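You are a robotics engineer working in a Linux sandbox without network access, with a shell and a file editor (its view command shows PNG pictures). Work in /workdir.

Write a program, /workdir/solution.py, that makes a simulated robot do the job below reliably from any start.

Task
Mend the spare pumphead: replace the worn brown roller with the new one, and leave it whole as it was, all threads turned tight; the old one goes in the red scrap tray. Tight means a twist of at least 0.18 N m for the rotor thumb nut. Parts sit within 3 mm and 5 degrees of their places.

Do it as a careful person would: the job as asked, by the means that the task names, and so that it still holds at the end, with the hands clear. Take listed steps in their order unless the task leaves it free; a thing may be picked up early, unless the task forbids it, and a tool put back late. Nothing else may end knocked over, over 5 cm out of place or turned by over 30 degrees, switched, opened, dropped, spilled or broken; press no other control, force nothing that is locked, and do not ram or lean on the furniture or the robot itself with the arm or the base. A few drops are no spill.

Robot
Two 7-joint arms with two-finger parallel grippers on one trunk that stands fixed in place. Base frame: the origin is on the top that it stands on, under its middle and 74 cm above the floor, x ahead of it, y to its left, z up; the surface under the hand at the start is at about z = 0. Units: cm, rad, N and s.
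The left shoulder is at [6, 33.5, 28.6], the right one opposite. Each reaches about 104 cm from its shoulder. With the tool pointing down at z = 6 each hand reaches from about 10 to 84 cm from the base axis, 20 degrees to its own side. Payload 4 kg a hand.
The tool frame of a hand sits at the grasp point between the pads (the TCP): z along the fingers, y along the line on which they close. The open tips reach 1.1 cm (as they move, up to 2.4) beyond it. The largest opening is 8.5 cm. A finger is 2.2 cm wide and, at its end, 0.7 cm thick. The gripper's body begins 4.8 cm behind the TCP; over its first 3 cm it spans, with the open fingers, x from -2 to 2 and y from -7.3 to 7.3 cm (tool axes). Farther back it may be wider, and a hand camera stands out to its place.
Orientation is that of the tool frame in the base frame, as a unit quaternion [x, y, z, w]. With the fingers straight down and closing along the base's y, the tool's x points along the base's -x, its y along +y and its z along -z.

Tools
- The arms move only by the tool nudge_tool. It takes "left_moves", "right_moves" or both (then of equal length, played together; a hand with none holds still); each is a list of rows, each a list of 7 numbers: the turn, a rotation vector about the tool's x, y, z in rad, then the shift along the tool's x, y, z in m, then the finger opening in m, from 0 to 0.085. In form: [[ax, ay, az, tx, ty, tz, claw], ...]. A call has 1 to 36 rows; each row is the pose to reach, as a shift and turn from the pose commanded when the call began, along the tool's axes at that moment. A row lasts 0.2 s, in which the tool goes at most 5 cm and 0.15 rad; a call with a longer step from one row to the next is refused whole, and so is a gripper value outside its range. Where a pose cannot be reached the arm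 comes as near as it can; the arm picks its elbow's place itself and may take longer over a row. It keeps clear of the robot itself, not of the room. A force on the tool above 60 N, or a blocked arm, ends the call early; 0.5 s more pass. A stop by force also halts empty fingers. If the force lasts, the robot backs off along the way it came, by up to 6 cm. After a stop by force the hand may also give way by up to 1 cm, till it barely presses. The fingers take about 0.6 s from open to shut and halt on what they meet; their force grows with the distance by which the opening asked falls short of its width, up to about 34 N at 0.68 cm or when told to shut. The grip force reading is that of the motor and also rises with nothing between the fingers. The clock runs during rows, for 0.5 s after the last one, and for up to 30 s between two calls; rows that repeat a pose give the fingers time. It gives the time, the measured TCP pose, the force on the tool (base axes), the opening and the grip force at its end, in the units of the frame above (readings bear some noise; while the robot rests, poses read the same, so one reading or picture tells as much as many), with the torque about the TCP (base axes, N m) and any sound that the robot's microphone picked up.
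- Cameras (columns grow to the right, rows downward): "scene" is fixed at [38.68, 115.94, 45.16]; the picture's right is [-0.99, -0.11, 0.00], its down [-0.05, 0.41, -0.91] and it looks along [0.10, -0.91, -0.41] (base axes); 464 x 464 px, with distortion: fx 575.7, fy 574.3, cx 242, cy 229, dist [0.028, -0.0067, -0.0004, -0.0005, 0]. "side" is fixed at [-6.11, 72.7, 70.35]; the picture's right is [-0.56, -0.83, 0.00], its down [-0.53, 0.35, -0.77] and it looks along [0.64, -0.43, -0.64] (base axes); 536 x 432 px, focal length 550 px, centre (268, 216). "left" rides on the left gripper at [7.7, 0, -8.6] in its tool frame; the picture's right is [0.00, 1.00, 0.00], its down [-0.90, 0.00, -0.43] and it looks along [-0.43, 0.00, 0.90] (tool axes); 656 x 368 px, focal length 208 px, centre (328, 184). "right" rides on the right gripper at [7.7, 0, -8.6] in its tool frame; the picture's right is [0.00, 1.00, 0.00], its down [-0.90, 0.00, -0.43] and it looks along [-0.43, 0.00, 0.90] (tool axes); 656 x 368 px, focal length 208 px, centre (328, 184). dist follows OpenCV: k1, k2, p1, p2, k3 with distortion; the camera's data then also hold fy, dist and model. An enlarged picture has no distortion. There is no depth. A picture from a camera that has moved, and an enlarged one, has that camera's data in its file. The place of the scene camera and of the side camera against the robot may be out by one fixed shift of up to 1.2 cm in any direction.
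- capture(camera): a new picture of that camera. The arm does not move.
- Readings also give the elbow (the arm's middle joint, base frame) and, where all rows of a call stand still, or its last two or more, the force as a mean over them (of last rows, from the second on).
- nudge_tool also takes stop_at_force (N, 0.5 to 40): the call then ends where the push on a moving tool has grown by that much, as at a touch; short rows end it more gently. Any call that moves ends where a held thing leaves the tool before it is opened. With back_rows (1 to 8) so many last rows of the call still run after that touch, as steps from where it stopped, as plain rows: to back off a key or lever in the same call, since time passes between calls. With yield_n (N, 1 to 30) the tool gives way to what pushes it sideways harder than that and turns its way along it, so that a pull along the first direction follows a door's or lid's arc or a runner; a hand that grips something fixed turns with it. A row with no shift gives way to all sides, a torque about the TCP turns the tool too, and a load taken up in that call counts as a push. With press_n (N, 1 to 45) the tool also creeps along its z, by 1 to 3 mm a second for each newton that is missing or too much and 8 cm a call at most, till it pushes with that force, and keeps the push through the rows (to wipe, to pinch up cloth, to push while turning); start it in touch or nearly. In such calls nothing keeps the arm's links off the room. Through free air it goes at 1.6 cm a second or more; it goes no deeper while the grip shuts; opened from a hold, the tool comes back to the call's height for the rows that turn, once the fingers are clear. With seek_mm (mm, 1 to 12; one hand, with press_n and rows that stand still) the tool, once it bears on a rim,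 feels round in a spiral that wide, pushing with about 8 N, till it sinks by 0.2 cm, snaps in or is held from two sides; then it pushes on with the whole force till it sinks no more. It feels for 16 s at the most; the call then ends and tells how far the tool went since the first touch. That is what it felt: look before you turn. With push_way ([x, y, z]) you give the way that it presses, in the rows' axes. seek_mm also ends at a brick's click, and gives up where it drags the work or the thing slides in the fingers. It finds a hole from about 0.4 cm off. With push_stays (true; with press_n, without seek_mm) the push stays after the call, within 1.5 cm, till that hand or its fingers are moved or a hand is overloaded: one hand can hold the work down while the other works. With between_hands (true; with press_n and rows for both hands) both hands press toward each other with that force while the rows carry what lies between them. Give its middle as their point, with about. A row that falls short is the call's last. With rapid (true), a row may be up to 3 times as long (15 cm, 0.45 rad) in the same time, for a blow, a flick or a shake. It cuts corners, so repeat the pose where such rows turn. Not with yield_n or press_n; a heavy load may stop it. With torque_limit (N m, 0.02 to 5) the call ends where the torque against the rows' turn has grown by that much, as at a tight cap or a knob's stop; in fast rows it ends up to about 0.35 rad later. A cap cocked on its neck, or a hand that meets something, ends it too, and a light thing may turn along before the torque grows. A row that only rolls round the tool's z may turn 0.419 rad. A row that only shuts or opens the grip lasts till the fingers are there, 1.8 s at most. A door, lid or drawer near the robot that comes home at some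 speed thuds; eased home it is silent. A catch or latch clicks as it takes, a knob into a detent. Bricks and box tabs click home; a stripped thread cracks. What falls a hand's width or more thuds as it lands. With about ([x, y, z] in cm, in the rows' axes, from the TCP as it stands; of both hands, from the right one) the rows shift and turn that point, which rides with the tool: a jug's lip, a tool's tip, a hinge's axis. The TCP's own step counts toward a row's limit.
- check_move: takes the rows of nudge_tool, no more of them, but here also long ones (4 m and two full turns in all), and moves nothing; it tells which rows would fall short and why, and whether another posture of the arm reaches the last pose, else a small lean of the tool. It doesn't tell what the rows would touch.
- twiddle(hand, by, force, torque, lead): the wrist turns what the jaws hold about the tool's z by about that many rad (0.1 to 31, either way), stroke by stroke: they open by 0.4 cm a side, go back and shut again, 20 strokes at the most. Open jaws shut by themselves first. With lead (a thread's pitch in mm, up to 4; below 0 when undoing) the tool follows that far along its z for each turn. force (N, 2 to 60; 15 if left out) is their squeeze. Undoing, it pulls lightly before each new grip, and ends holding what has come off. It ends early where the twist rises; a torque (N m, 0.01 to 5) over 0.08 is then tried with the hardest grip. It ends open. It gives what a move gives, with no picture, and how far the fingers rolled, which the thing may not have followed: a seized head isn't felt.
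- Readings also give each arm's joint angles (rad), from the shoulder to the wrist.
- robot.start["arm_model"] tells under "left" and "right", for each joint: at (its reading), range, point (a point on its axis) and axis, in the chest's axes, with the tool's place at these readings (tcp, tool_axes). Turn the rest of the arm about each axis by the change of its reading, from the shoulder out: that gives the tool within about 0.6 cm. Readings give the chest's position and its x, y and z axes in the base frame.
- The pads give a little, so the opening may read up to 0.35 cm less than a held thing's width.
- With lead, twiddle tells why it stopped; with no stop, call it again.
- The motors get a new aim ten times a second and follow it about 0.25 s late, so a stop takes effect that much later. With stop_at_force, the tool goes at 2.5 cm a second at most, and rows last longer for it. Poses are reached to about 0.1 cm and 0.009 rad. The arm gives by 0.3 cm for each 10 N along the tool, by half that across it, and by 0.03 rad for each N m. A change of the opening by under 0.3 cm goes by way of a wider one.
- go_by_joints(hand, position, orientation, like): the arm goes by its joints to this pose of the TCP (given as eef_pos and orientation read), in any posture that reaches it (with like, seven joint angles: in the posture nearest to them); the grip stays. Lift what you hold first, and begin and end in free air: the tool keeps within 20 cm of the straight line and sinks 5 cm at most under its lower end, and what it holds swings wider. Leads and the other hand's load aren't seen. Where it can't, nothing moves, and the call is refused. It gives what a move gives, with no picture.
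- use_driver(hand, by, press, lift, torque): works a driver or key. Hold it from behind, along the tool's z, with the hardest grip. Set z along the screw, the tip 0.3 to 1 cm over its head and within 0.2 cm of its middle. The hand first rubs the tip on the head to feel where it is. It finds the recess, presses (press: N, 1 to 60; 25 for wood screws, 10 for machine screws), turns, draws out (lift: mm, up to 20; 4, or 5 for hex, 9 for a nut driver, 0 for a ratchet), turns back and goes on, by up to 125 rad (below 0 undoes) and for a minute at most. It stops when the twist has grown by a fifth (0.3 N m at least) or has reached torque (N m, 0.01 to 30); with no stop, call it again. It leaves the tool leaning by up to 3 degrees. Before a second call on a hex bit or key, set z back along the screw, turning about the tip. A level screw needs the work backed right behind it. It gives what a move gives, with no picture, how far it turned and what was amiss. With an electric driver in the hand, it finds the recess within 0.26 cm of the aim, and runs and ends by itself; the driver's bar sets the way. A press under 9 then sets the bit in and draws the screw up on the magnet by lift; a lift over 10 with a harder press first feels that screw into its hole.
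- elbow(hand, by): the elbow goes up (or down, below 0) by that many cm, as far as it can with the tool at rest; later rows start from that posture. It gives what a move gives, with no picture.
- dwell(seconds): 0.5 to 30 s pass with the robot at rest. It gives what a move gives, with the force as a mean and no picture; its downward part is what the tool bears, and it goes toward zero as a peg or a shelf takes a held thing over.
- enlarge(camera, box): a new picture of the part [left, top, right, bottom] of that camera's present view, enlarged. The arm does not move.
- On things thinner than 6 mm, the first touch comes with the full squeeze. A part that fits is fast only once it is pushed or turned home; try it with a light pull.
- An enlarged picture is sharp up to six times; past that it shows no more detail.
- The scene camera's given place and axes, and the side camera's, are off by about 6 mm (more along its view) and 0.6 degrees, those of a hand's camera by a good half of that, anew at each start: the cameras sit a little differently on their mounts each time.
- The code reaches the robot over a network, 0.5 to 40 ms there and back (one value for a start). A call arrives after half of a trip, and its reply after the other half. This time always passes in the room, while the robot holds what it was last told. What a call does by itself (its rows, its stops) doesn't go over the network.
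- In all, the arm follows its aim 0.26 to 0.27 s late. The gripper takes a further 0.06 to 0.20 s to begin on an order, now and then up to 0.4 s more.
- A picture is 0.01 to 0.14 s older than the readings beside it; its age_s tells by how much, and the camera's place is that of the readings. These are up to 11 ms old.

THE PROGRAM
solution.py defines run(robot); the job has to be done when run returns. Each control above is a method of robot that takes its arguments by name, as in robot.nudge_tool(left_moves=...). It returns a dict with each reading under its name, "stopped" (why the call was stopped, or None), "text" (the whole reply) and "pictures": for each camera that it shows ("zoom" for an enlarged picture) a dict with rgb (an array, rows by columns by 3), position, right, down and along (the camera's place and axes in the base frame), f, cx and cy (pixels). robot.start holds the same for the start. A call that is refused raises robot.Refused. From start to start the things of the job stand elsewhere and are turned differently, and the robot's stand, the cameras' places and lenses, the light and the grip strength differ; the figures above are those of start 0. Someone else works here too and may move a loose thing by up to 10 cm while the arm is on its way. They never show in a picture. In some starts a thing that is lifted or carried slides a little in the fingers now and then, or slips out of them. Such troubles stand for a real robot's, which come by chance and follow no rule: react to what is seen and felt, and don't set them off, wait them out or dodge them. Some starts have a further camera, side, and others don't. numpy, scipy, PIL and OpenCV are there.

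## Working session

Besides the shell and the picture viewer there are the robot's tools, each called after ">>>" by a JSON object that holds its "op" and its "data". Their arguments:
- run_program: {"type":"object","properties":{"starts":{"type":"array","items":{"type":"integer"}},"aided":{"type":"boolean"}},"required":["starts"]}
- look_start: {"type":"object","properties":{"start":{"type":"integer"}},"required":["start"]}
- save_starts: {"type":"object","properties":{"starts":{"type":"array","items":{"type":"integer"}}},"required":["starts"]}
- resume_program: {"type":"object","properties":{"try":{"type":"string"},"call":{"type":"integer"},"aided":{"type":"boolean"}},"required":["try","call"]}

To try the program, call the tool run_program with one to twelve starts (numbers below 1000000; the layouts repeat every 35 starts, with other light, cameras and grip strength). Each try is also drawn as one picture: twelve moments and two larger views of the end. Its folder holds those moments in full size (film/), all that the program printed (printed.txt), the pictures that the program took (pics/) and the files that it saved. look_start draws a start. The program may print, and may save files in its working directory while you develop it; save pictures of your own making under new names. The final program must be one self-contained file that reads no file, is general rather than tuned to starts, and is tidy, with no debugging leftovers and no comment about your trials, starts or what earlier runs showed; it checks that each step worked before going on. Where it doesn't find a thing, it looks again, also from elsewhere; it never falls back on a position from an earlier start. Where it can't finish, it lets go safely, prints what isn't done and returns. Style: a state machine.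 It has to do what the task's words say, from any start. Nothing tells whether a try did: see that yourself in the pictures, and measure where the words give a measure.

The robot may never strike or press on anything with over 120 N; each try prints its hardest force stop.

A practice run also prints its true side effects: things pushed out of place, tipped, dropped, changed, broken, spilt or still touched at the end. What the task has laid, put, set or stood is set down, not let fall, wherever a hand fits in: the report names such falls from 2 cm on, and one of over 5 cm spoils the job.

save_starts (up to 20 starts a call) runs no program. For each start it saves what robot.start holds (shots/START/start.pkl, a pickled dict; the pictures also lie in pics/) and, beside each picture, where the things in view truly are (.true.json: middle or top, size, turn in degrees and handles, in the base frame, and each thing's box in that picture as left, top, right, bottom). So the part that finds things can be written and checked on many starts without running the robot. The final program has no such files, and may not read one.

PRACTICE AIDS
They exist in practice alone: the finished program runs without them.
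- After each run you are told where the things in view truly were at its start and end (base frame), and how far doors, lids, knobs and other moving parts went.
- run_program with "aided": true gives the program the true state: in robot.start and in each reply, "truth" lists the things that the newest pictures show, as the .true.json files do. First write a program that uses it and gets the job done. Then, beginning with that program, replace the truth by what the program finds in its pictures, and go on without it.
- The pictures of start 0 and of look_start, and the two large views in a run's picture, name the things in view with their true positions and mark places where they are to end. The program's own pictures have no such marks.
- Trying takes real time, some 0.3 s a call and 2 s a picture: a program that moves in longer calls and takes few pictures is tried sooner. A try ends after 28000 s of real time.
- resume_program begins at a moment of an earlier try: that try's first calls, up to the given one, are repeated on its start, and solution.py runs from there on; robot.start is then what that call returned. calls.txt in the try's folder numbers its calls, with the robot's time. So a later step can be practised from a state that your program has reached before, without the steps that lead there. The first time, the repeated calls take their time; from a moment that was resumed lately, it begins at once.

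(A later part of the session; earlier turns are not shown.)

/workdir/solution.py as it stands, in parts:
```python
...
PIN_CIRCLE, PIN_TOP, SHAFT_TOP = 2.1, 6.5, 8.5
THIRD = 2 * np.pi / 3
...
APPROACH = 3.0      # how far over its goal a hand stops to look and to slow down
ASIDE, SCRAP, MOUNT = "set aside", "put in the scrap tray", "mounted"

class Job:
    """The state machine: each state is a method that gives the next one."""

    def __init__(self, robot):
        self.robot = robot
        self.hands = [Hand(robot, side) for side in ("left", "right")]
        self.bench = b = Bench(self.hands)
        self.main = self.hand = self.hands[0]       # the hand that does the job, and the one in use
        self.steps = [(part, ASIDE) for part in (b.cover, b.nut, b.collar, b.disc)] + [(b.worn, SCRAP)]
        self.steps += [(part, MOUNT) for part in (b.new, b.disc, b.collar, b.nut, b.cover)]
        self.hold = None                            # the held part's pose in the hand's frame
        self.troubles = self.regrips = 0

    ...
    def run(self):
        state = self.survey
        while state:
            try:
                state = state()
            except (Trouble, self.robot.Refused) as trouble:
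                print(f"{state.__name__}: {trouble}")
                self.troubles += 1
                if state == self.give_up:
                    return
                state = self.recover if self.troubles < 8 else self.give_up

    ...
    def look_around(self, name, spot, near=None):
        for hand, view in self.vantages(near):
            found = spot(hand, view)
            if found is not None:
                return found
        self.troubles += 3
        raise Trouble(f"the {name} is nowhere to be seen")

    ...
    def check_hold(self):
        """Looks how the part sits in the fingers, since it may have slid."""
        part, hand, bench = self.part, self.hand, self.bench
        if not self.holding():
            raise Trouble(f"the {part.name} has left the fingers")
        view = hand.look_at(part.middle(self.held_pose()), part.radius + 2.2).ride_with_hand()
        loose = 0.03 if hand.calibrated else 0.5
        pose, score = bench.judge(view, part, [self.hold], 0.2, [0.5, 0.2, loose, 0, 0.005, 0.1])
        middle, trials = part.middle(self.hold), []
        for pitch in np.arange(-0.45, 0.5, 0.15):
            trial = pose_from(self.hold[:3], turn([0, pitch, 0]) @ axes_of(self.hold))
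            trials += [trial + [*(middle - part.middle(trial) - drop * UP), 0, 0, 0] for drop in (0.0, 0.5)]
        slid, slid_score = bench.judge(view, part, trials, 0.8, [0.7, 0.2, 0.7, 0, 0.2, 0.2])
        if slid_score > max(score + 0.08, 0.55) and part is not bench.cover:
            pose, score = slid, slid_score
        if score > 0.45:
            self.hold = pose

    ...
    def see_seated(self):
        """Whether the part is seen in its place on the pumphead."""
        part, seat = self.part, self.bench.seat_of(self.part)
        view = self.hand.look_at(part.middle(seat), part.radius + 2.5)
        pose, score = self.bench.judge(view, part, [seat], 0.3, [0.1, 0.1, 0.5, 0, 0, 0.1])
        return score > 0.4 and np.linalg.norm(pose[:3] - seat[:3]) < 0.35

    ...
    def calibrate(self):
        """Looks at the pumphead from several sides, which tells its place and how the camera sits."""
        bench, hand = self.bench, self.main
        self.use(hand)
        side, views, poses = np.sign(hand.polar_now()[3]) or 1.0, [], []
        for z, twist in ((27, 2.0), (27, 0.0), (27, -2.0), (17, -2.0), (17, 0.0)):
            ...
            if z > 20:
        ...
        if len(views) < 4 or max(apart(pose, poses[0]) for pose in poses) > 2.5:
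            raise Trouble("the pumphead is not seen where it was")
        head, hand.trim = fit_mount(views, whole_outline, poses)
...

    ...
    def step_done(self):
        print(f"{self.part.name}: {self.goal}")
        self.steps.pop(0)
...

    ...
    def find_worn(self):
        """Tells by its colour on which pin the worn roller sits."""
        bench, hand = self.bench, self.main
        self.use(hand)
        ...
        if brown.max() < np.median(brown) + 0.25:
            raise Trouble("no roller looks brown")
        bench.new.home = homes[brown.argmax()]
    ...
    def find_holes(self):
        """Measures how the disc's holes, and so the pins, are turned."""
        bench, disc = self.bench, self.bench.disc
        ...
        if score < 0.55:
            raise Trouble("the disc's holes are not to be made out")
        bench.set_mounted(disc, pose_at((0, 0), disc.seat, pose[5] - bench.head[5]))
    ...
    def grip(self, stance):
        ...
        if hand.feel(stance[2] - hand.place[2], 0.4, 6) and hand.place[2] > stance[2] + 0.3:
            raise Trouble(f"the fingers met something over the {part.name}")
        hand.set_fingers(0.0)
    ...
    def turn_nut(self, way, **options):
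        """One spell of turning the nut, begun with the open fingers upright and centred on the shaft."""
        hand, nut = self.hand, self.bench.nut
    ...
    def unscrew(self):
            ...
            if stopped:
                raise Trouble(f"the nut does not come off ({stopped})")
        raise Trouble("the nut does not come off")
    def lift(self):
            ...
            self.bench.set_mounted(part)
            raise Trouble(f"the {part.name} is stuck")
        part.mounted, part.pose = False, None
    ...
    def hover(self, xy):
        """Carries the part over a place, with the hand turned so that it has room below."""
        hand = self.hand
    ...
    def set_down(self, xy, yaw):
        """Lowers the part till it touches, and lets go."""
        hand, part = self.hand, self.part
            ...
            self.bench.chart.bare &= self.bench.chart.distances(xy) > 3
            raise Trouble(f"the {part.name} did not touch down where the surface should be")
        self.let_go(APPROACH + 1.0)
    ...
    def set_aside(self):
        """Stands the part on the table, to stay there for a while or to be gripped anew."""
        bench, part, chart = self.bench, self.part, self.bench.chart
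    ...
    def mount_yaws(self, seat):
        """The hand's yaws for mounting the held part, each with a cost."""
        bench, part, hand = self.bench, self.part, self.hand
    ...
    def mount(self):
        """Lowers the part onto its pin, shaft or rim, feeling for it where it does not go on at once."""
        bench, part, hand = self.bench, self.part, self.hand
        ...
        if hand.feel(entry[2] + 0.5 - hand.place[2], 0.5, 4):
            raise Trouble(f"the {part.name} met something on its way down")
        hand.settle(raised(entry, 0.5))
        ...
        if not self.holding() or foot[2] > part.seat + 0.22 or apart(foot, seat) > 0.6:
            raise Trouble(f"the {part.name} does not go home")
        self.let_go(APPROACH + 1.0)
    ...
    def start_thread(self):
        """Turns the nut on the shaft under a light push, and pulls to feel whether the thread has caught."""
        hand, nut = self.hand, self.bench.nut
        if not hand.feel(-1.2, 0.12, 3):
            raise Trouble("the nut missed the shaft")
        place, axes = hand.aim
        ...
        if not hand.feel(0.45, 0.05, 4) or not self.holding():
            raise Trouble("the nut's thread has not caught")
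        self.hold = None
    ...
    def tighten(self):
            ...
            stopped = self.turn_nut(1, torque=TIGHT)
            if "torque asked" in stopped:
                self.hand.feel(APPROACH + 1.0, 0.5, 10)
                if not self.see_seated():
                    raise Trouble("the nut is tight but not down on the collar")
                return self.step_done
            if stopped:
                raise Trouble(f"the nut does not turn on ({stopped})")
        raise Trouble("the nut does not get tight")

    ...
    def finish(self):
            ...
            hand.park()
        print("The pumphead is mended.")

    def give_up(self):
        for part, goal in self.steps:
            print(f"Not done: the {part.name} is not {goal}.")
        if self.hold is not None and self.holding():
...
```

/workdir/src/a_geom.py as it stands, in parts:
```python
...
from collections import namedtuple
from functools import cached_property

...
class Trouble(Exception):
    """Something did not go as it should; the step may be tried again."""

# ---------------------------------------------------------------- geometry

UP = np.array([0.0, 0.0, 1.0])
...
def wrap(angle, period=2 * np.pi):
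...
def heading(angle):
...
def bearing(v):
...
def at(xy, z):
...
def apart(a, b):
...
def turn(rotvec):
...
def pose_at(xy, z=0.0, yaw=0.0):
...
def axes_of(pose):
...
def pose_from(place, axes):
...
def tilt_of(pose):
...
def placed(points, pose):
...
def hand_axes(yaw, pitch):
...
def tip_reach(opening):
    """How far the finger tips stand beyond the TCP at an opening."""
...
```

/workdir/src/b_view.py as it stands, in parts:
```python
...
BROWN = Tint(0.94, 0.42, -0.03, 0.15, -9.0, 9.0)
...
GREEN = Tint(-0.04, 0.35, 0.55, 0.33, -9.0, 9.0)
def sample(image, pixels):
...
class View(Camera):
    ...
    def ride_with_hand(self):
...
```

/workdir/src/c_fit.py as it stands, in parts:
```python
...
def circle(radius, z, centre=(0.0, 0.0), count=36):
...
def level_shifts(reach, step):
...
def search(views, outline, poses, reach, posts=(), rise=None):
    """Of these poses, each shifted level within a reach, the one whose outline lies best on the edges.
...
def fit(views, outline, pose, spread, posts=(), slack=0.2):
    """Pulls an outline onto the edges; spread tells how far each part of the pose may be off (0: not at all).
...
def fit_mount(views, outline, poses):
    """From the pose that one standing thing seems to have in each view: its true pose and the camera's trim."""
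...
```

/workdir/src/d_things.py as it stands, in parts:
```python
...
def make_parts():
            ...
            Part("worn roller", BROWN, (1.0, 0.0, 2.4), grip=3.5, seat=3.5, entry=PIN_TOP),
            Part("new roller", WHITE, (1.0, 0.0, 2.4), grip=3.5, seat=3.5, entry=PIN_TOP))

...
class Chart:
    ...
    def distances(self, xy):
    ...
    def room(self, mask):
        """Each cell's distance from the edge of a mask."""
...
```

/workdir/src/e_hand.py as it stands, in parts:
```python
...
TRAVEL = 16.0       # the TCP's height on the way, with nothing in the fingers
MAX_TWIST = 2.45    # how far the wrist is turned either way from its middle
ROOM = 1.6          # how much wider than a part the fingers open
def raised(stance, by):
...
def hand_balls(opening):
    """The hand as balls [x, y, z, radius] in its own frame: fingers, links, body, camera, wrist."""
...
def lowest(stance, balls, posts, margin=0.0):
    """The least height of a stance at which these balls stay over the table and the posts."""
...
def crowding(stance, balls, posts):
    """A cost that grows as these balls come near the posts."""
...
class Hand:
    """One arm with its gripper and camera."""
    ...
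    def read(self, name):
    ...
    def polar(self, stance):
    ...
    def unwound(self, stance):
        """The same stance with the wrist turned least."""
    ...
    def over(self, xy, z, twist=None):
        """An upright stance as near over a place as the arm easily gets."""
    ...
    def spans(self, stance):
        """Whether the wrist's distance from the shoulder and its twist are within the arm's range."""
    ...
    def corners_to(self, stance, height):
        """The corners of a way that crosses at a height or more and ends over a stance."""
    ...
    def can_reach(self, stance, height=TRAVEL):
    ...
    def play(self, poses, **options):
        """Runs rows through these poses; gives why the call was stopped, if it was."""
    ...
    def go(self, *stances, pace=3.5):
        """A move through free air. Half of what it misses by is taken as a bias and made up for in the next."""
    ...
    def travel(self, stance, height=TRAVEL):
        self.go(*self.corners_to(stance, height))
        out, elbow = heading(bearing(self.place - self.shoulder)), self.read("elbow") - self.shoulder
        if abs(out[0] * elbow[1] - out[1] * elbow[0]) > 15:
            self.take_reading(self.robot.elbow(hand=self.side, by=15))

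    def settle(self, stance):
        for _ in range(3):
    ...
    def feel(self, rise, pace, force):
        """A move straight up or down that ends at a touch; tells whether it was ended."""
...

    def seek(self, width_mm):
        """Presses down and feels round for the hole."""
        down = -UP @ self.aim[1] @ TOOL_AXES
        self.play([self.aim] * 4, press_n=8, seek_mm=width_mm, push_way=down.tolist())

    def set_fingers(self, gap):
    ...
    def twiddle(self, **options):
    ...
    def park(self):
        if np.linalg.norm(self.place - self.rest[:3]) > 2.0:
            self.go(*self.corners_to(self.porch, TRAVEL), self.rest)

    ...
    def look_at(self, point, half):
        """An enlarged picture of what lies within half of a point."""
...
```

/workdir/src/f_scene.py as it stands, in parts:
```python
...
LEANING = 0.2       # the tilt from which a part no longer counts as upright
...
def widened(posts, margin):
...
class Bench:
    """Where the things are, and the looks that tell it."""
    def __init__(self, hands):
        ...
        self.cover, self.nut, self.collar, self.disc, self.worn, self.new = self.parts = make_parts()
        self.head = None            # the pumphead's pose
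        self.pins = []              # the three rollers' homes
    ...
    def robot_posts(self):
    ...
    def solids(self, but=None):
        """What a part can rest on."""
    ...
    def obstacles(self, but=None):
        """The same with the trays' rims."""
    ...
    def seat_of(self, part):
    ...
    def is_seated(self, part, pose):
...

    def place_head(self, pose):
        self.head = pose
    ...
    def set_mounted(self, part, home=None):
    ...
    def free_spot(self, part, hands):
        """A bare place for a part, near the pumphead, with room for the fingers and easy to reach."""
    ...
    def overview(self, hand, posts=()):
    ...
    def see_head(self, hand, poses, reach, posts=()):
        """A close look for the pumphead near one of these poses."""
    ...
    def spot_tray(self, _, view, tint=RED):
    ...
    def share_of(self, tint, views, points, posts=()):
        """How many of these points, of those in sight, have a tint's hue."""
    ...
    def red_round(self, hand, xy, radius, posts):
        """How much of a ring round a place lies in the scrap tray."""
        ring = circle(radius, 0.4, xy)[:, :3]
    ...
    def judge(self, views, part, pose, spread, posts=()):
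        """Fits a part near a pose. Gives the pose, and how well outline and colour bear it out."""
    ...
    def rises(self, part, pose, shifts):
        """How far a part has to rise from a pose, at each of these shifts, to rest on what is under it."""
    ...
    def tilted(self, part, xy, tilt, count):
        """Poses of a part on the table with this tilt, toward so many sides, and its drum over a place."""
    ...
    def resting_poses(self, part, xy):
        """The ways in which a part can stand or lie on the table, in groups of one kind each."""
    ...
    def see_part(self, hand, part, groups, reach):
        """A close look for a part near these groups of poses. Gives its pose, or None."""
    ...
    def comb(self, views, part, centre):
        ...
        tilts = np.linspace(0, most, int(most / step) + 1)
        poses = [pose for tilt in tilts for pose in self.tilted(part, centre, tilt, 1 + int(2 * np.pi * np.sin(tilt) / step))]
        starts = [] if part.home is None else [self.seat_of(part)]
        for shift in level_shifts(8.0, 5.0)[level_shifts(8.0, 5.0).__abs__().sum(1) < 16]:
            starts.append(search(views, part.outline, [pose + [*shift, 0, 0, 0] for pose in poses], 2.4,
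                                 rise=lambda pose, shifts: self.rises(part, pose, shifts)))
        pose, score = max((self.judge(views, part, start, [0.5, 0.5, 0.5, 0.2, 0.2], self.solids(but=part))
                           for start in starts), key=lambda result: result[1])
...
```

View /workdir/view/a.png

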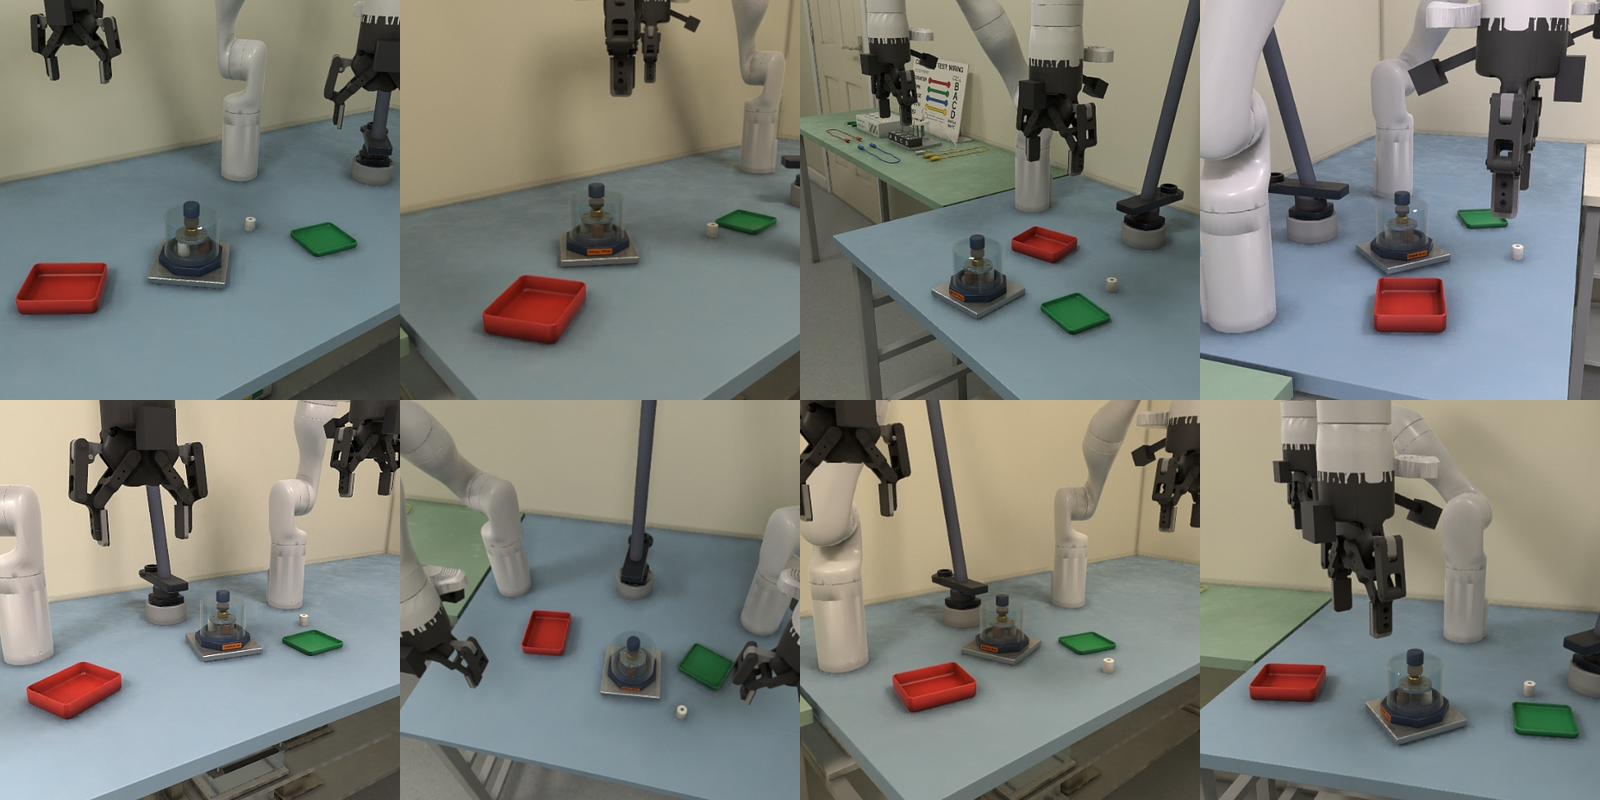

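```bash
cd /workdir && cat > src/g_job.py <<'E'
# ---------------------------------------------------------------- the job

TIGHT = 0.26        # N m, with a margin over the 0.18 that is asked for
APPROACH = 3.0      # how far over its goal a hand stops to look and to slow down
LOOK = 25.0         # the TCP's height for looking round
MAX_PITCH = 0.78
MAX_SETBACKS = 12   # in one step
YAWS = np.arange(24) * np.pi / 12
ASIDE, SCRAP, MOUNT = "set aside", "put in the scrap tray", "mounted"


class Job:
    """The state machine: each state is a method that gives the next one."""

    def __init__(self, robot):
        self.robot = robot
        self.hands = [Hand(robot, side) for side in ("left", "right")]
        self.bench = b = Bench(self.hands)
        self.main = self.hand = self.hands[0]       # the hand that does the job, and the one in use
        self.steps = [(part, ASIDE) for part in (b.cover, b.nut, b.collar, b.disc)] + [(b.worn, SCRAP)]
        self.steps += [(part, MOUNT) for part in (b.new, b.disc, b.collar, b.nut, b.cover)]
        self.hold = None                            # the held part's pose in the hand's frame
        self.setbacks = 0
        self.failed_yaws = []                       # the hand's yaws at which this step has gone wrong

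    @property
    def part(self):
        return self.steps[0][0]

    @property
    def goal(self):
        return self.steps[0][1]

    @property
    def placer(self):
        """The hand that is to put the part where this step wants it."""
        if self.goal == ASIDE:
            return self.hand
        if self.goal == SCRAP and not 21 < apart(self.bench.scrap, self.main.shoulder) < 71:
            return min(self.hands, key=lambda hand: abs(apart(self.bench.scrap, hand.shoulder) - 46))
        return self.main

    def run(self):
        state = self.survey
        while state and self.setbacks < MAX_SETBACKS:
            try:
                state = state()
            except (Trouble, self.robot.Refused) as trouble:
                print(f"{state.__name__}: {trouble}")
                self.setbacks += 1
                state = self.recover
        if state:
            self.give_up()

    # ---- looking round

    def use(self, hand):
        for other in self.hands:
            if other is not hand:
                other.park()
        self.hand = hand

    def tour(self, stops):
        """Visits these stops (hand, stance), and gives the hand and its view at each."""
        for hand, stance in stops:
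            self.use(hand)
            hand.gap = 8.5 if self.hold is None else hand.gap
            if hand.can_reach(stance, LOOK):
                hand.travel(stance, LOOK)
                yield hand, self.bench.overview(hand, self.held_posts())

    def views_near(self, xy):
        return self.tour([(self.hand, self.hand.over(xy, LOOK, twist)) for twist in (None, 1.6, -1.6)])

    def views_all_over(self):
        chart, stops = self.bench.chart, []
        inland = chart.grid[::50, ::50][chart.room(chart.top)[::50, ::50] > 8]
        for hand in [self.hand] + [hand for hand in self.hands if hand is not self.hand and self.hold is None]:
            stops += [(hand, hand.lookout)]
            stops += [(hand, hand.over(xy, 30.0, 0.0)) for xy in inland if 20 < apart(xy, hand.shoulder) < 60]
        return self.tour(stops)

    def look_for(self, name, spot, views):
        """Gives what spot finds in one of these views, or else anywhere on the table."""
        found = first_found(spot(*seen) for source in (views, self.views_all_over()) for seen in source)
        if found is None:
            self.setbacks += 3
            raise Trouble(f"the {name} is nowhere to be seen")
        return found

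    def find_tray(self):
        bench = self.bench
        bench.scrap = self.look_for("scrap tray", bench.spot_tray, self.views_near(bench.scrap))

    def head_has_moved(self):
        """Looks whether the pumphead is still where it was, and finds it anew if not."""
        bench = self.bench
        pose = bench.see_head(self.hand, [bench.head], 0.5, self.held_posts())
        if pose is None:
            bench.place_head(self.look_for("pumphead", bench.spot_head, self.views_near(bench.head)))
        elif apart(pose, bench.head) > 0.35 or abs(pose[5] - bench.head[5]) > 0.04:
            bench.place_head(pose)
        return pose is None

    def seen_seated(self):
        """Whether the part is seen in its place on the pumphead."""
        part, seat = self.part, self.bench.seat_of(self.part)
        views = [self.hand.look_at(part.middle(seat), part.girth + 2.5)]
        pose, score = self.bench.judge(views, part, search(views, part.outline, [seat], 0.3), [0.1, 0.1, 0.5, 0, 0])
        return score > 0.4 and np.linalg.norm(pose[:3] - seat[:3]) < 0.35

    # ---- choosing stances

    def choose(self, options):
        """Of options (cost, hand, stance), the stance that is cheap, has room round it and is in reach."""
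        balls = hand_balls(2 * self.part.radius + ROOM)
        posts, ranked = self.bench.obstacles(but=self.part) + self.bench.robot_posts(), []
        for cost, hand, stance in options:
            stance = hand.unwound(stance)
            if hand.spans(stance):
                twist = hand.polar(stance)[3]
                cost += 2 * crowding(stance, balls, posts) + 2 * max(abs(twist) - 1.9, 0) + 0.2 * abs(twist - hand.twist)
                cost += sum(5 * np.exp(-(wrap(stance[3] - yaw) / 0.6) ** 2) for yaw in self.failed_yaws)
                ranked.append((cost, hand, stance))
        ranked.sort(key=lambda option: option[0])
        for hand in dict.fromkeys(option[1] for option in ranked):
            self.use(hand)
            for stance in [option[2] for option in ranked if option[1] is hand][:30]:
                if hand.can_reach(stance):
                    return stance
        raise Trouble(f"the hand finds no way to the place of the {self.part.name}")

    def grip_stance(self, yaw, pitch):
        """The stance that takes the part by its drum, as deep as the things round it allow."""
        part, axes = self.part, hand_axes(yaw, pitch)
        axis = axes_of(part.pose)[:, 2]
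        back = part.grip - (part.low + part.high) / 2 - 0.3 * (tilt_of(part.pose) > LEANING)
        off_foot = 0.8 * abs(axis @ axes[:, 0]) * (part.foot > part.radius)
        stance = np.array([*(part.middle(part.pose) + back * axes[:, 2] + off_foot * axis), yaw, pitch])
        if not part.mounted:
            balls = np.vstack([hand_balls(part.width(axis @ axes) + room) for room in (0.0, ROOM)])
            stance[2] = max(stance[2], lowest(stance, balls, self.bench.solids(but=part)) + 0.1 + 0.4 * abs(pitch))
        return stance

    def mounted_grips(self):
        """The grips (cost, stance) for taking the part off the pumphead."""
        bench, part = self.bench, self.part
        if part in (bench.worn, bench.new):
            ways = [(0.0, np.pi), (0.5, 0.0)]
        else:
            ways = [(0.0, yaw) for yaw in YAWS[::4 if part.holes else 1]]
        return [(cost, self.grip_stance(part.pose[5] + yaw, 0.0)) for cost, yaw in ways]

    def loose_grips(self):
        """The grips (cost, stance) for a part however it rests; those cost least that let it be stood up."""
        part, grips = self.part, []
        axis, upright = axes_of(part.pose)[:, 2], tilt_of(part.pose) < 0.05
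        yaws = part.pose[5] + YAWS[::4 if part.holes else 1] if upright else bearing(axis) + YAWS
        for yaw in yaws:
            for pitch in (0.0, 0.2, -0.2, 0.4, -0.4, 0.6, -0.6, MAX_PITCH, -MAX_PITCH):
                axes = hand_axes(yaw, pitch)
                x, y, z = held = axis @ axes
                if 0.25 < abs(y) < 0.95 or part.width(held) + ROOM > 8.5:
                    continue
                stance = self.grip_stance(yaw, pitch)
                bite = tip_reach(part.width(held)) - (stance[:3] - part.middle(part.pose)) @ axes[:, 2]
                bite += abs(z) * (part.high - part.low) / 2 + abs(y) * part.radius / 2
                lean = np.pi if abs(y) > 0.5 else np.arctan2(abs(x), abs(z) if part.even else z)
                if bite > 0.3:
                    cost = 5 * (lean > 0.06) + 8 * max(lean - MAX_PITCH, 0) + 3 * abs(pitch) + 8 * max(0.8 - bite, 0)
                    grips.append((cost, stance))
        return grips

    def carry_stance(self, foot, yaw):
        """The stance with this yaw that stands the held part as upright as it can, with its foot at a place."""
        pitch = float(np.clip(-self.hold[4], -MAX_PITCH, MAX_PITCH))
        return np.array([*(foot - hand_axes(yaw, pitch) @ self.hold[:3]), yaw, pitch])

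    def mount_yaws(self, seat):
        """The hand's yaws for mounting the held part, each with a cost."""
        bench, part = self.bench, self.part
        as_it_was = seat[5] - self.hold[5]
        if part is bench.new:
            return [(0.0, seat[5] + np.pi), (0.5, seat[5])]
        if part is bench.disc:
            return [(2.0 * abs(k), as_it_was + k * THIRD) for k in (-1, 0, 1)]
        if part is bench.nut:
            return [(2 * (MAX_TWIST - twist), self.hand.over(seat, TRAVEL, twist)[3]) for twist in (2.4, 2.0, 1.5)]
        return [(2.0 * abs(wrap(yaw)), as_it_was + yaw) for yaw in YAWS]

    # ---- holding a part

    def take_hold(self):
        """Notes how the part sits in the fingers, which centre it and square it up."""
        hand, part = self.hand, self.part
        axes = hand.axes.T @ axes_of(part.pose)
        if part.even and axes[2, 2] < 0:
            axes = axes * [1, -1, -1]
        self.hold = pose_from(np.zeros(3), axes)
        if abs(axes[1, 2]) < 0.7:
            self.hold[3] = 0.0
        self.hold[:3] = (part.middle(part.pose) - hand.place) @ hand.axes * [1, 0, 1] - part.middle(self.hold)

    def holding(self):
        if self.hold is None or self.hand.gap > 0:
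            return False
        return abs(self.hand.opening - self.part.width(axes_of(self.hold)[:, 2])) < 0.45

    def expect_hold(self):
        if not self.holding():
            raise Trouble(f"the {self.part.name} is not in the fingers")

    def held_pose(self):
        return pose_from(self.hand.place + self.hand.axes @ self.hold[:3], self.hand.axes @ axes_of(self.hold))

    def held_posts(self):
        return [] if self.hold is None else widened(self.part.posts(self.held_pose())[-1:], 0.3)

    def held_balls(self):
        shell = placed(self.part.shell(), self.hold)
        return np.vstack([hand_balls(self.hand.opening), np.column_stack([shell, np.zeros(len(shell))])])

    def check_hold(self):
        """Looks how the part sits in the fingers, since it may have slid."""
        part, bench = self.part, self.bench
        views = [self.hand.look_at(part.middle(self.held_pose()), part.girth + 2.2).ride_with_hand()]
        start = search(views, part.outline, [self.hold], 0.2)
        pose, score = bench.judge(views, part, start, [0.5, 0.2, 0.03, 0, 0.005])
        middle, trials = part.middle(self.hold), []
        for pitch in np.arange(-3, 4) * 0.15:
            trial = pose_from(self.hold[:3], turn([0, pitch, 0]) @ axes_of(self.hold))
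            trials += [trial + [*(middle - part.middle(trial) - drop * UP), 0, 0, 0] for drop in (0.0, 0.5)]
        start = search(views, part.outline, trials, 0.8)
        slid, slid_score = bench.judge(views, part, start, [0.7, 0.2, 0.7, 0, 0.2])
        if slid_score > max(score + 0.08, 0.55):
            self.hold = slid
        elif score > 0.45:
            self.hold = pose

    def glide(self, stance):
        """Carries the part to over a stance, keeping low all the way, so that it has never far to fall."""
        hand, balls, posts = self.hand, self.held_balls(), self.bench.obstacles(but=self.part)
        way = np.array([hand.stance, *hand.way([raised(stance, hand.stance[2] - stance[2])], 2.4)])
        least = [max(lowest(step, balls, posts, 1.5) + 1.2, lowest(step, balls, []) + 3.2) for step in way]
        steps_apart = np.abs(np.arange(len(way)) - np.arange(len(way))[:, None])
        way[:, 2] = (least - 2.5 * np.maximum(steps_apart - 1, 0)).max(1)
        hand.go(*way, pace=3.6)
        hand.raise_elbow()

    def let_go(self):
        hand = self.hand
        self.part.pose, self.hold = self.held_pose(), None
        hand.set_fingers(hand.opening + ROOM)
        hand.feel(APPROACH + 1.0, 0.5, 10)

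    def hover(self, xy):
        """Carries the part over a place, with the hand turned so that it has room below."""
        hand = self.hand
        self.glide(self.choose([(0.0, hand, self.carry_stance(at(xy, 0.2), hand.stance[3] + yaw)) for yaw in YAWS]))

    def set_down(self):
        """Lowers the part till it touches, and lets go."""
        hand, part, chart = self.hand, self.part, self.bench.chart
        ground = lowest(hand.stance, self.held_balls(), self.bench.solids(but=part))
        touched = hand.feel(ground + 0.9 - hand.place[2], 0.5, 4) or hand.feel(-1.9, 0.12, 3)
        self.expect_hold()
        if not touched or hand.place[2] > ground + 1.2:
            chart.bare &= chart.distances(self.held_pose()) > 3
            raise Trouble(f"the {part.name} did not touch down where the surface should be")
        self.let_go()

    # ---- states: getting ready

    def survey(self):
        """Finds the pumphead and the scrap tray from high up, and picks the arm that reaches them best."""
        bench = self.bench
        for hand in self.hands:
            hand.travel(hand.lookout, hand.lookout[2])
        views = [(hand, bench.overview(hand)) for hand in self.hands]
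        bench.head = self.look_for("pumphead", bench.spot_head, views)
        bench.scrap = self.look_for("scrap tray", bench.spot_tray, views)
        for part in (bench.cover, bench.nut, bench.collar, bench.disc):
            bench.set_mounted(part, pose_at((0, 0), part.seat))

        def strain(hand):
            head, tray = (apart(xy, hand.shoulder) for xy in (bench.head, bench.scrap))
            return 0.02 * abs(head - 45) + sum(weight * (max(27 - d, 0) + 2 * max(d - 66, 0))
                                               for weight, d in ((5, head), (2, tray)))

        self.main = min(self.hands, key=strain)
        return self.calibrate

    def calibrate(self):
        """Looks at the pumphead from several sides, which tells its place and how the camera sits."""
        bench, hand = self.bench, self.main
        self.use(hand)
        side, views, poses = np.sign(hand.twist) or 1.0, [], []
        for z, twist in ((27, 2.0), (27, 0.0), (27, -2.0), (17, -2.0), (17, 0.0)):
            hand.travel(hand.over(bench.head, z, side * twist))
            if z > LOOK:
                bench.spares = first_found([bench.spares, bench.spot_tray(hand, bench.overview(hand), GREEN)])
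            view = hand.look_at(bench.head[:3] + 4 * UP, 9.5)
            pose = search([view], whole_outline, [bench.head + [0, 0, 0, 0, 0, a] for a in (-0.06, 0, 0.06)], 2.5)
            pose, share = fit([view], whole_outline, pose, [1, 1, 1, 0.01, 0.01, 0.1], slack=0.4)
            if share > 0.5:
                views.append(view)
                poses.append(pose)
        if len(views) < 4 or max(apart(pose, poses[0]) for pose in poses) > 2.5:
            raise Trouble("the pumphead is not seen where it was")
        head, hand.trim = fit_mount(views, whole_outline, poses)
        bench.place_head(head)
        self.find_tray()
        bench.new.pose = self.look_for("new roller", partial(bench.spot_part, part=bench.new), self.views_near(head))
        hand.calibrated = True
        return self.next_step

    def next_step(self):
        if not self.steps:
            return self.finish
        if self.part.pose is None:
            return self.find_worn
        return self.reach_mounted if self.part.mounted else self.reach_loose

    def step_done(self):
        print(f"{self.part.name}: {self.goal}")
        self.steps.pop(0)
        self.setbacks, self.failed_yaws = 0, []
        return self.next_step

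    def find_worn(self):
        """Tells by its colour on which pin the worn roller sits."""
        bench, hand = self.bench, self.main
        self.use(hand)
        hand.travel(hand.over(bench.head, TRAVEL, 1.5 * (-1) ** self.setbacks if self.setbacks else None))
        views = [hand.look_at(bench.head[:3] + 5 * UP, 5.0)]
        top = circle(0.7, bench.worn.high)[:, :3]
        brown = [bench.share_of(BROWN, views, placed(placed(top, home), bench.head)) for home in bench.pins]
        if max(brown) < np.median(brown) + 0.25:
            raise Trouble("no roller looks brown")
        bench.new.home = bench.pins[np.argmax(brown)]
        bench.set_mounted(bench.worn, bench.new.home)
        return self.next_step

    def find_pins(self):
        """Measures how the disc's holes, and so the pins, are turned."""
        bench, disc = self.bench, self.bench.disc
        views = [self.hand.look_at(disc.middle(disc.pose), 4.5)]
        pose, score = bench.judge(views, disc, disc.pose, [0.2, 0.2, 0.1, 0, 0])
        if score < 0.55:
            self.hand.travel(self.hand.over(bench.head, TRAVEL, 1.5 * (-1) ** self.setbacks))
            raise Trouble("the disc's holes are not to be made out")
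        yaw = pose[5] - bench.head[5]
        bench.set_mounted(disc, pose_at((0, 0), disc.seat, yaw))
        bench.pins = [pose_at(PIN_CIRCLE * heading(a), bench.worn.seat, a) for a in yaw + THIRD * np.arange(3)]

    # ---- states: taking a part

    def reach_mounted(self):
        """Brings the open fingers over a part that sits on the pumphead, and takes it."""
        bench, part, hand = self.bench, self.part, self.main
        self.use(hand)
        hand.gap = 2 * part.radius + ROOM
        hand.travel(hand.over(bench.head, TRAVEL))
        if self.head_has_moved():
            return self.reach_mounted
        bench.overview(hand)
        if part is bench.disc and not bench.pins:
            self.find_pins()
        stance = self.choose([(cost, hand, stance) for cost, stance in self.mounted_grips()])
        hand.travel(stance)
        hand.settle(raised(stance, APPROACH + part.entry - part.seat - 1.0 * (part is not bench.nut)))
        part.mounted = False
        return self.unscrew if part is bench.nut else self.grip(stance)

    def reach_loose(self):
        """Brings a hand over a loose part, looking twice on the way down, and takes it."""
        bench, part = self.bench, self.part
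        stance = self.choose([(cost + 7 * (hand is not self.placer), hand, stance)
                              for cost, stance in self.loose_grips() for hand in self.hands])
        hand = self.hand
        width = part.width(axes_of(part.pose)[:, 2] @ hand_axes(*stance[3:]))
        hand.gap = min(width + ROOM + 1.0 * (not hand.calibrated), 8.5)
        hand.travel(raised(stance, APPROACH))
        for reach in (2.0, 1.0):
            if not bench.by_head(part, part.pose):
                pose = bench.see_part(hand, part, [[part.pose]], reach)
                if pose is None:
                    return self.hunt
                part.pose = pose
                stance = self.grip_stance(*stance[3:])
            hand.settle(raised(stance, APPROACH))
        return self.grip(stance)

    def grip(self, stance):
        hand, part = self.hand, self.part
        self.failed_yaws.append(stance[3])
        if hand.feel(stance[2] - hand.place[2], 0.4, 6) and hand.place[2] > stance[2] + 0.3:
            raise Trouble(f"the fingers met something over the {part.name}")
        hand.set_fingers(0.0)
        self.take_hold()
        self.expect_hold()
        self.failed_yaws.pop()
        return self.lift

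    def turn_nut(self, way, torque):
        """One spell of turning the nut, begun with the open fingers upright and centred on the shaft."""
        hand, nut = self.hand, self.bench.nut
        z = np.clip(hand.place[2], nut.seat + nut.grip - 0.1, nut.entry + nut.grip - 0.3)
        stance = hand.over(self.bench.head, z, 1.2 * way)
        stance[:2] = self.bench.head[:2]
        hand.settle(stance)
        return hand.twiddle(by=31 * way, lead=1.0 * way, force=25, torque=torque)

    def unscrew(self):
        hand, nut = self.hand, self.bench.nut
        hand.feel(nut.seat + nut.grip - hand.place[2], 0.4, 6)
        for _ in range(6):
            stopped = self.turn_nut(-1, 0.6)
            if hand.gap == 0:
                nut.pose = pose_at(self.bench.head, hand.place[2] - nut.grip)
                self.take_hold()
                self.expect_hold()
                return self.lift
            if stopped:
                raise Trouble(f"the nut does not come off ({stopped})")
        raise Trouble("the nut does not come off")

    def lift(self):
        """Draws the part straight up, off whatever it sits on, as long as it comes freely."""
        bench, part, pose = self.bench, self.part, self.held_pose()
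        rise = max(part.entry + 1.0 - pose[2], 1.0) if apart(pose, bench.head) < 3.0 else 1.0
        stuck = self.hand.feel(rise, 0.4, 20)
        self.expect_hold()
        if stuck:
            self.let_go()
            if part is bench.nut:
                bench.set_mounted(part)
            raise Trouble(f"the {part.name} is stuck")
        if self.hand is not self.placer:
            return self.set_aside
        return {ASIDE: self.set_aside, SCRAP: self.scrap, MOUNT: self.bring}[self.goal]

    # ---- states: putting a part

    def set_aside(self):
        """Stands the part on the table, to stay there for a while or to be gripped anew."""
        self.setbacks += self.goal != ASIDE
        self.hover(self.bench.free_spot(self.part, {self.hand, self.placer, self.main}))
        self.set_down()
        return self.inspect

    def scrap(self):
        bench = self.bench
        self.hover(bench.scrap)
        if bench.red_round(self.hand, self.held_pose(), 3.0, self.held_posts()) < 0.8:
            self.find_tray()
            raise Trouble("the scrap tray is not under the roller")
        self.set_down()
        return self.inspect

    def inspect(self):
        """Looks how the part that was let go has come to rest."""
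        bench, part = self.bench, self.part
        pose = bench.see_part(self.hand, part, bench.resting_poses(part, part.middle(part.pose)), 1.5)
        if pose is None:
            return self.hunt
        part.pose = pose
        return self.found

    def found(self):
        """The part has been seen at rest: that may be all that the step asks for."""
        bench, part, pose = self.bench, self.part, self.part.pose
        if part.home is not None and bench.is_seated(part, pose):
            bench.set_mounted(part)
            done = self.goal == MOUNT and part.even
        elif self.goal == SCRAP:
            done = bench.red_round(self.hand, part.middle(pose), 2.0, widened(part.posts(pose), 0.2)) > 0.75
        else:
            done = self.goal == ASIDE and tilt_of(pose) < LEANING and pose[2] < 0.25 and not bench.by_head(part, pose)
        return self.step_done if done else self.next_step

    def bring(self):
        """Carries the part over its place on the pumphead, and lowers it to just short of touching."""
        bench, part, hand = self.bench, self.part, self.hand
        most_tilt = 0.06 if self.setbacks < 6 else 0.3
        if tilt_of(self.hold) > most_tilt:
            return self.set_aside
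        seat = bench.seat_of(part)
        stance = self.choose([(cost, hand, self.carry_stance(seat[:3], yaw)) for cost, yaw in self.mount_yaws(seat)])
        self.glide(stance)
        if self.head_has_moved():
            return self.bring
        self.check_hold()
        if tilt_of(self.hold) > most_tilt:
            return self.set_aside
        seat, yaw = bench.seat_of(part), stance[3]
        if part.holes:
            yaw += wrap(seat[5] - self.hold[5] - yaw, THIRD)
        ready = self.carry_stance(at(seat, part.entry + 0.5), yaw)
        hand.go(raised(ready, hand.place[2] - ready[2]))
        self.failed_yaws.append(yaw)
        touched = hand.feel(ready[2] - hand.place[2], 0.5, 4)
        self.expect_hold()
        if touched:
            raise Trouble(f"the {part.name} met something on its way down")
        hand.settle(ready)
        return self.start_thread if part is bench.nut else self.push_home

    def push_home(self):
        """Lowers the part onto its pin, shaft or rim, feeling for it where it does not go on at once."""
        bench, part, hand = self.bench, self.part, self.hand

        def is_home():
            self.expect_hold()
            return "snap" in hand.sounds if part is bench.cover else self.held_pose()[2] < part.seat + 0.22

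        hand.sounds = ""
        hand.feel(part.seat - part.entry - 0.9, 0.12, 3)
        for width_mm in (3, 5):
            if not is_home():
                hand.seek(width_mm, 15 if part is bench.cover else 8)
        if not is_home() or apart(self.held_pose(), bench.seat_of(part)) > 0.8:
            raise Trouble(f"the {part.name} does not go home")
        self.let_go()
        if not self.seen_seated():
            return self.hunt
        bench.set_mounted(part)
        return self.step_done

    def start_thread(self):
        """Turns the nut on the shaft under a light push, and pulls to feel whether the thread has caught."""
        hand, nut = self.hand, self.bench.nut
        touched = hand.feel(-1.2, 0.12, 3)
        self.expect_hold()
        if not touched:
            raise Trouble("the nut missed the shaft")
        place, axes = hand.aim
        middle = self.held_pose()[:3]
        turns = [turn(-a * UP) for a in np.linspace(0, hand.twist + MAX_TWIST, 37)[1:]]
        hand.play([(middle + t @ (place - middle), t @ axes) for t in turns], press_n=4, torque_limit=0.15)
        caught = hand.feel(0.45, 0.05, 4)
        self.expect_hold()
        if not caught:
            raise Trouble("the nut's thread has not caught")
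        self.hold = None
        hand.set_fingers(hand.opening + ROOM)
        self.bench.set_mounted(nut)
        return self.tighten

    def tighten(self):
        for _ in range(6):
            stopped = self.turn_nut(1, TIGHT)
            if "torque asked" in stopped:
                self.hand.feel(APPROACH + 1.0, 0.5, 10)
                if not self.seen_seated():
                    raise Trouble("the nut is tight but not down on the collar")
                return self.step_done
            if stopped:
                raise Trouble(f"the nut does not turn on ({stopped})")
        raise Trouble("the nut does not get tight")

    # ---- states: when things are not as they should be, and the end

    def recover(self):
        """Goes on from what the fingers hold, or backs off upward and looks for the part."""
        hand, part = self.hand, self.part
        if not self.main.calibrated:
            return self.survey
        hand.set_fingers(hand.gap)
        if self.holding():
            return self.lift
        if self.hold is not None:
            part.pose, self.hold = self.held_pose(), None
        if hand.gap == 0 and hand.opening > 0.3:
            hand.set_fingers(hand.opening + ROOM)
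        if hand.place[2] < TRAVEL - 1:
            hand.feel(TRAVEL - hand.place[2], 0.5, 20)
        return self.next_step if part.mounted or part.pose is None else self.hunt

    def hunt(self):
        """Looks for a part that is not where it should be: round its last place first, then everywhere."""
        bench, part = self.bench, self.part
        self.setbacks += 1
        spot = partial(bench.spot_part, part=part)
        pose = first_found(spot(*seen) for seen in self.views_near(part.pose))
        if pose is None or bench.by_head(part, pose):
            near = first_found([pose, part.pose])
            pose = first_found([self.comb(bench.head if bench.by_head(part, near, 14.0) else near), pose])
        part.pose = self.look_for(part.name, spot, []) if pose is None else pose
        return self.found

    def comb(self, centre):
        """Looks from three sides for the part among the things round a place."""
        hand, views = self.hand, []
        z, side = max(18.0, 15.0 + self.part.high), np.sign(hand.twist) or 1.0
        for twist in (2.0, 0.0, -2.0):
            hand.travel(hand.over(centre, z, side * twist), z)
            views.append(hand.look_at(at(centre, 3.0), 11.5))
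        return self.bench.comb(views, self.part, centre)

    def finish(self):
        self.hand.travel(self.hand.lookout, LOOK)
        print("The pumphead is mended.")

    def give_up(self):
        """Says what is left to do, sets down what is held, and takes the hand away."""
        hand = self.hand
        for part, goal in self.steps:
            print(f"Not done: the {part.name} is not {goal}.")
        with suppress(Trouble, self.robot.Refused):
            if self.holding():
                hand.feel(APPROACH, 0.5, 20)
                self.hover(self.bench.free_spot(self.part, [hand]))
        with suppress(Trouble, self.robot.Refused):
            if self.holding():
                hand.feel(-hand.place[2], 0.5, 4)
            hand.set_fingers(hand.opening + ROOM)
            hand.travel(hand.lookout, LOOK)


def run(robot):
    Job(robot).run()
E
python - <<'E'
import re
def sub(f,a,b,n=1):
    s=open(f).read(); assert s.count(a)>=1,(f,a); open(f,'w').write(s.replace(a,b))
sub('src/a_geom.py','from functools import cached_property','from contextlib import suppress\nfrom functools import cached_property, partial')
sub('src/a_geom.py','''# ---------------------------------------------------------------- geometry
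''','''def first_found(results):
    return next((result for result in results if result is not None), None)


# ---------------------------------------------------------------- geometry
''')
sub('src/e_hand.py','''        self.go(*self.corners_to(stance, height))
        out, elbow''','''        self.go(*self.corners_to(stance, height))
        self.raise_elbow()

    def raise_elbow(self):
        """Brings the elbow back up if it has swung out to a side."""
        out, elbow''')
sub('src/e_hand.py','def seek(self, width_mm):','def seek(self, width_mm, force):')
sub('src/e_hand.py','press_n=8, seek_mm','press_n=force, seek_mm')
sub('src/e_hand.py','''        if np.linalg.norm(self.place - self.rest[:3]) > 2.0:
''','''        if not self.parked:
''')
sub('src/f_scene.py','''    def place_head(self''','''    def by_head(self, part, pose, within=9.0):
        """Whether a part is so near the pumphead that it may touch it."""
        return apart(part.middle(pose), self.head) < within + part.girth

    def place_head(self''')
sub('src/f_scene.py','''        for shift in level_shifts(8.0, 5.0)[level_shifts(8.0, 5.0).__abs__().sum(1) < 16]:
            starts.append(search(views, part.outline, [pose + [*shift, 0, 0, 0] for pose in poses], 2.4,
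                                 rise=lambda pose, shifts: self.rises(part, pose, shifts)))
''','''        for shift in level_shifts(10.0, 5.0):
            if np.linalg.norm(shift) < 12.0:
                trials = [pose + [*shift, 0, 0, 0] for pose in poses]
                starts.append(search(views, part.outline, trials, 2.4, rise=partial(self.rises, part)))
''')
sub('src/f_scene.py','''        poses = [pose for tilt in tilts for pose in self.tilted(part, centre, tilt, 1 + int(2 * np.pi * np.sin(tilt) / step))]
''','''        poses = [pose for tilt in tilts
                 for pose in self.tilted(part, centre, tilt, 1 + int(2 * np.pi * np.sin(tilt) / step))]
''')
E
python - <<'E'
import numpy as np, cv2
exec(open('/workdir/src/a_geom.py').read()+open('/workdir/src/b_view.py').read())
print(sample(np.zeros((10,10),np.float32),np.zeros((7,2))).shape)
E
grep -n "heard" -m3 runs/013_start6/calls.txt | cut -c1-200
```

```text
(7,)
```

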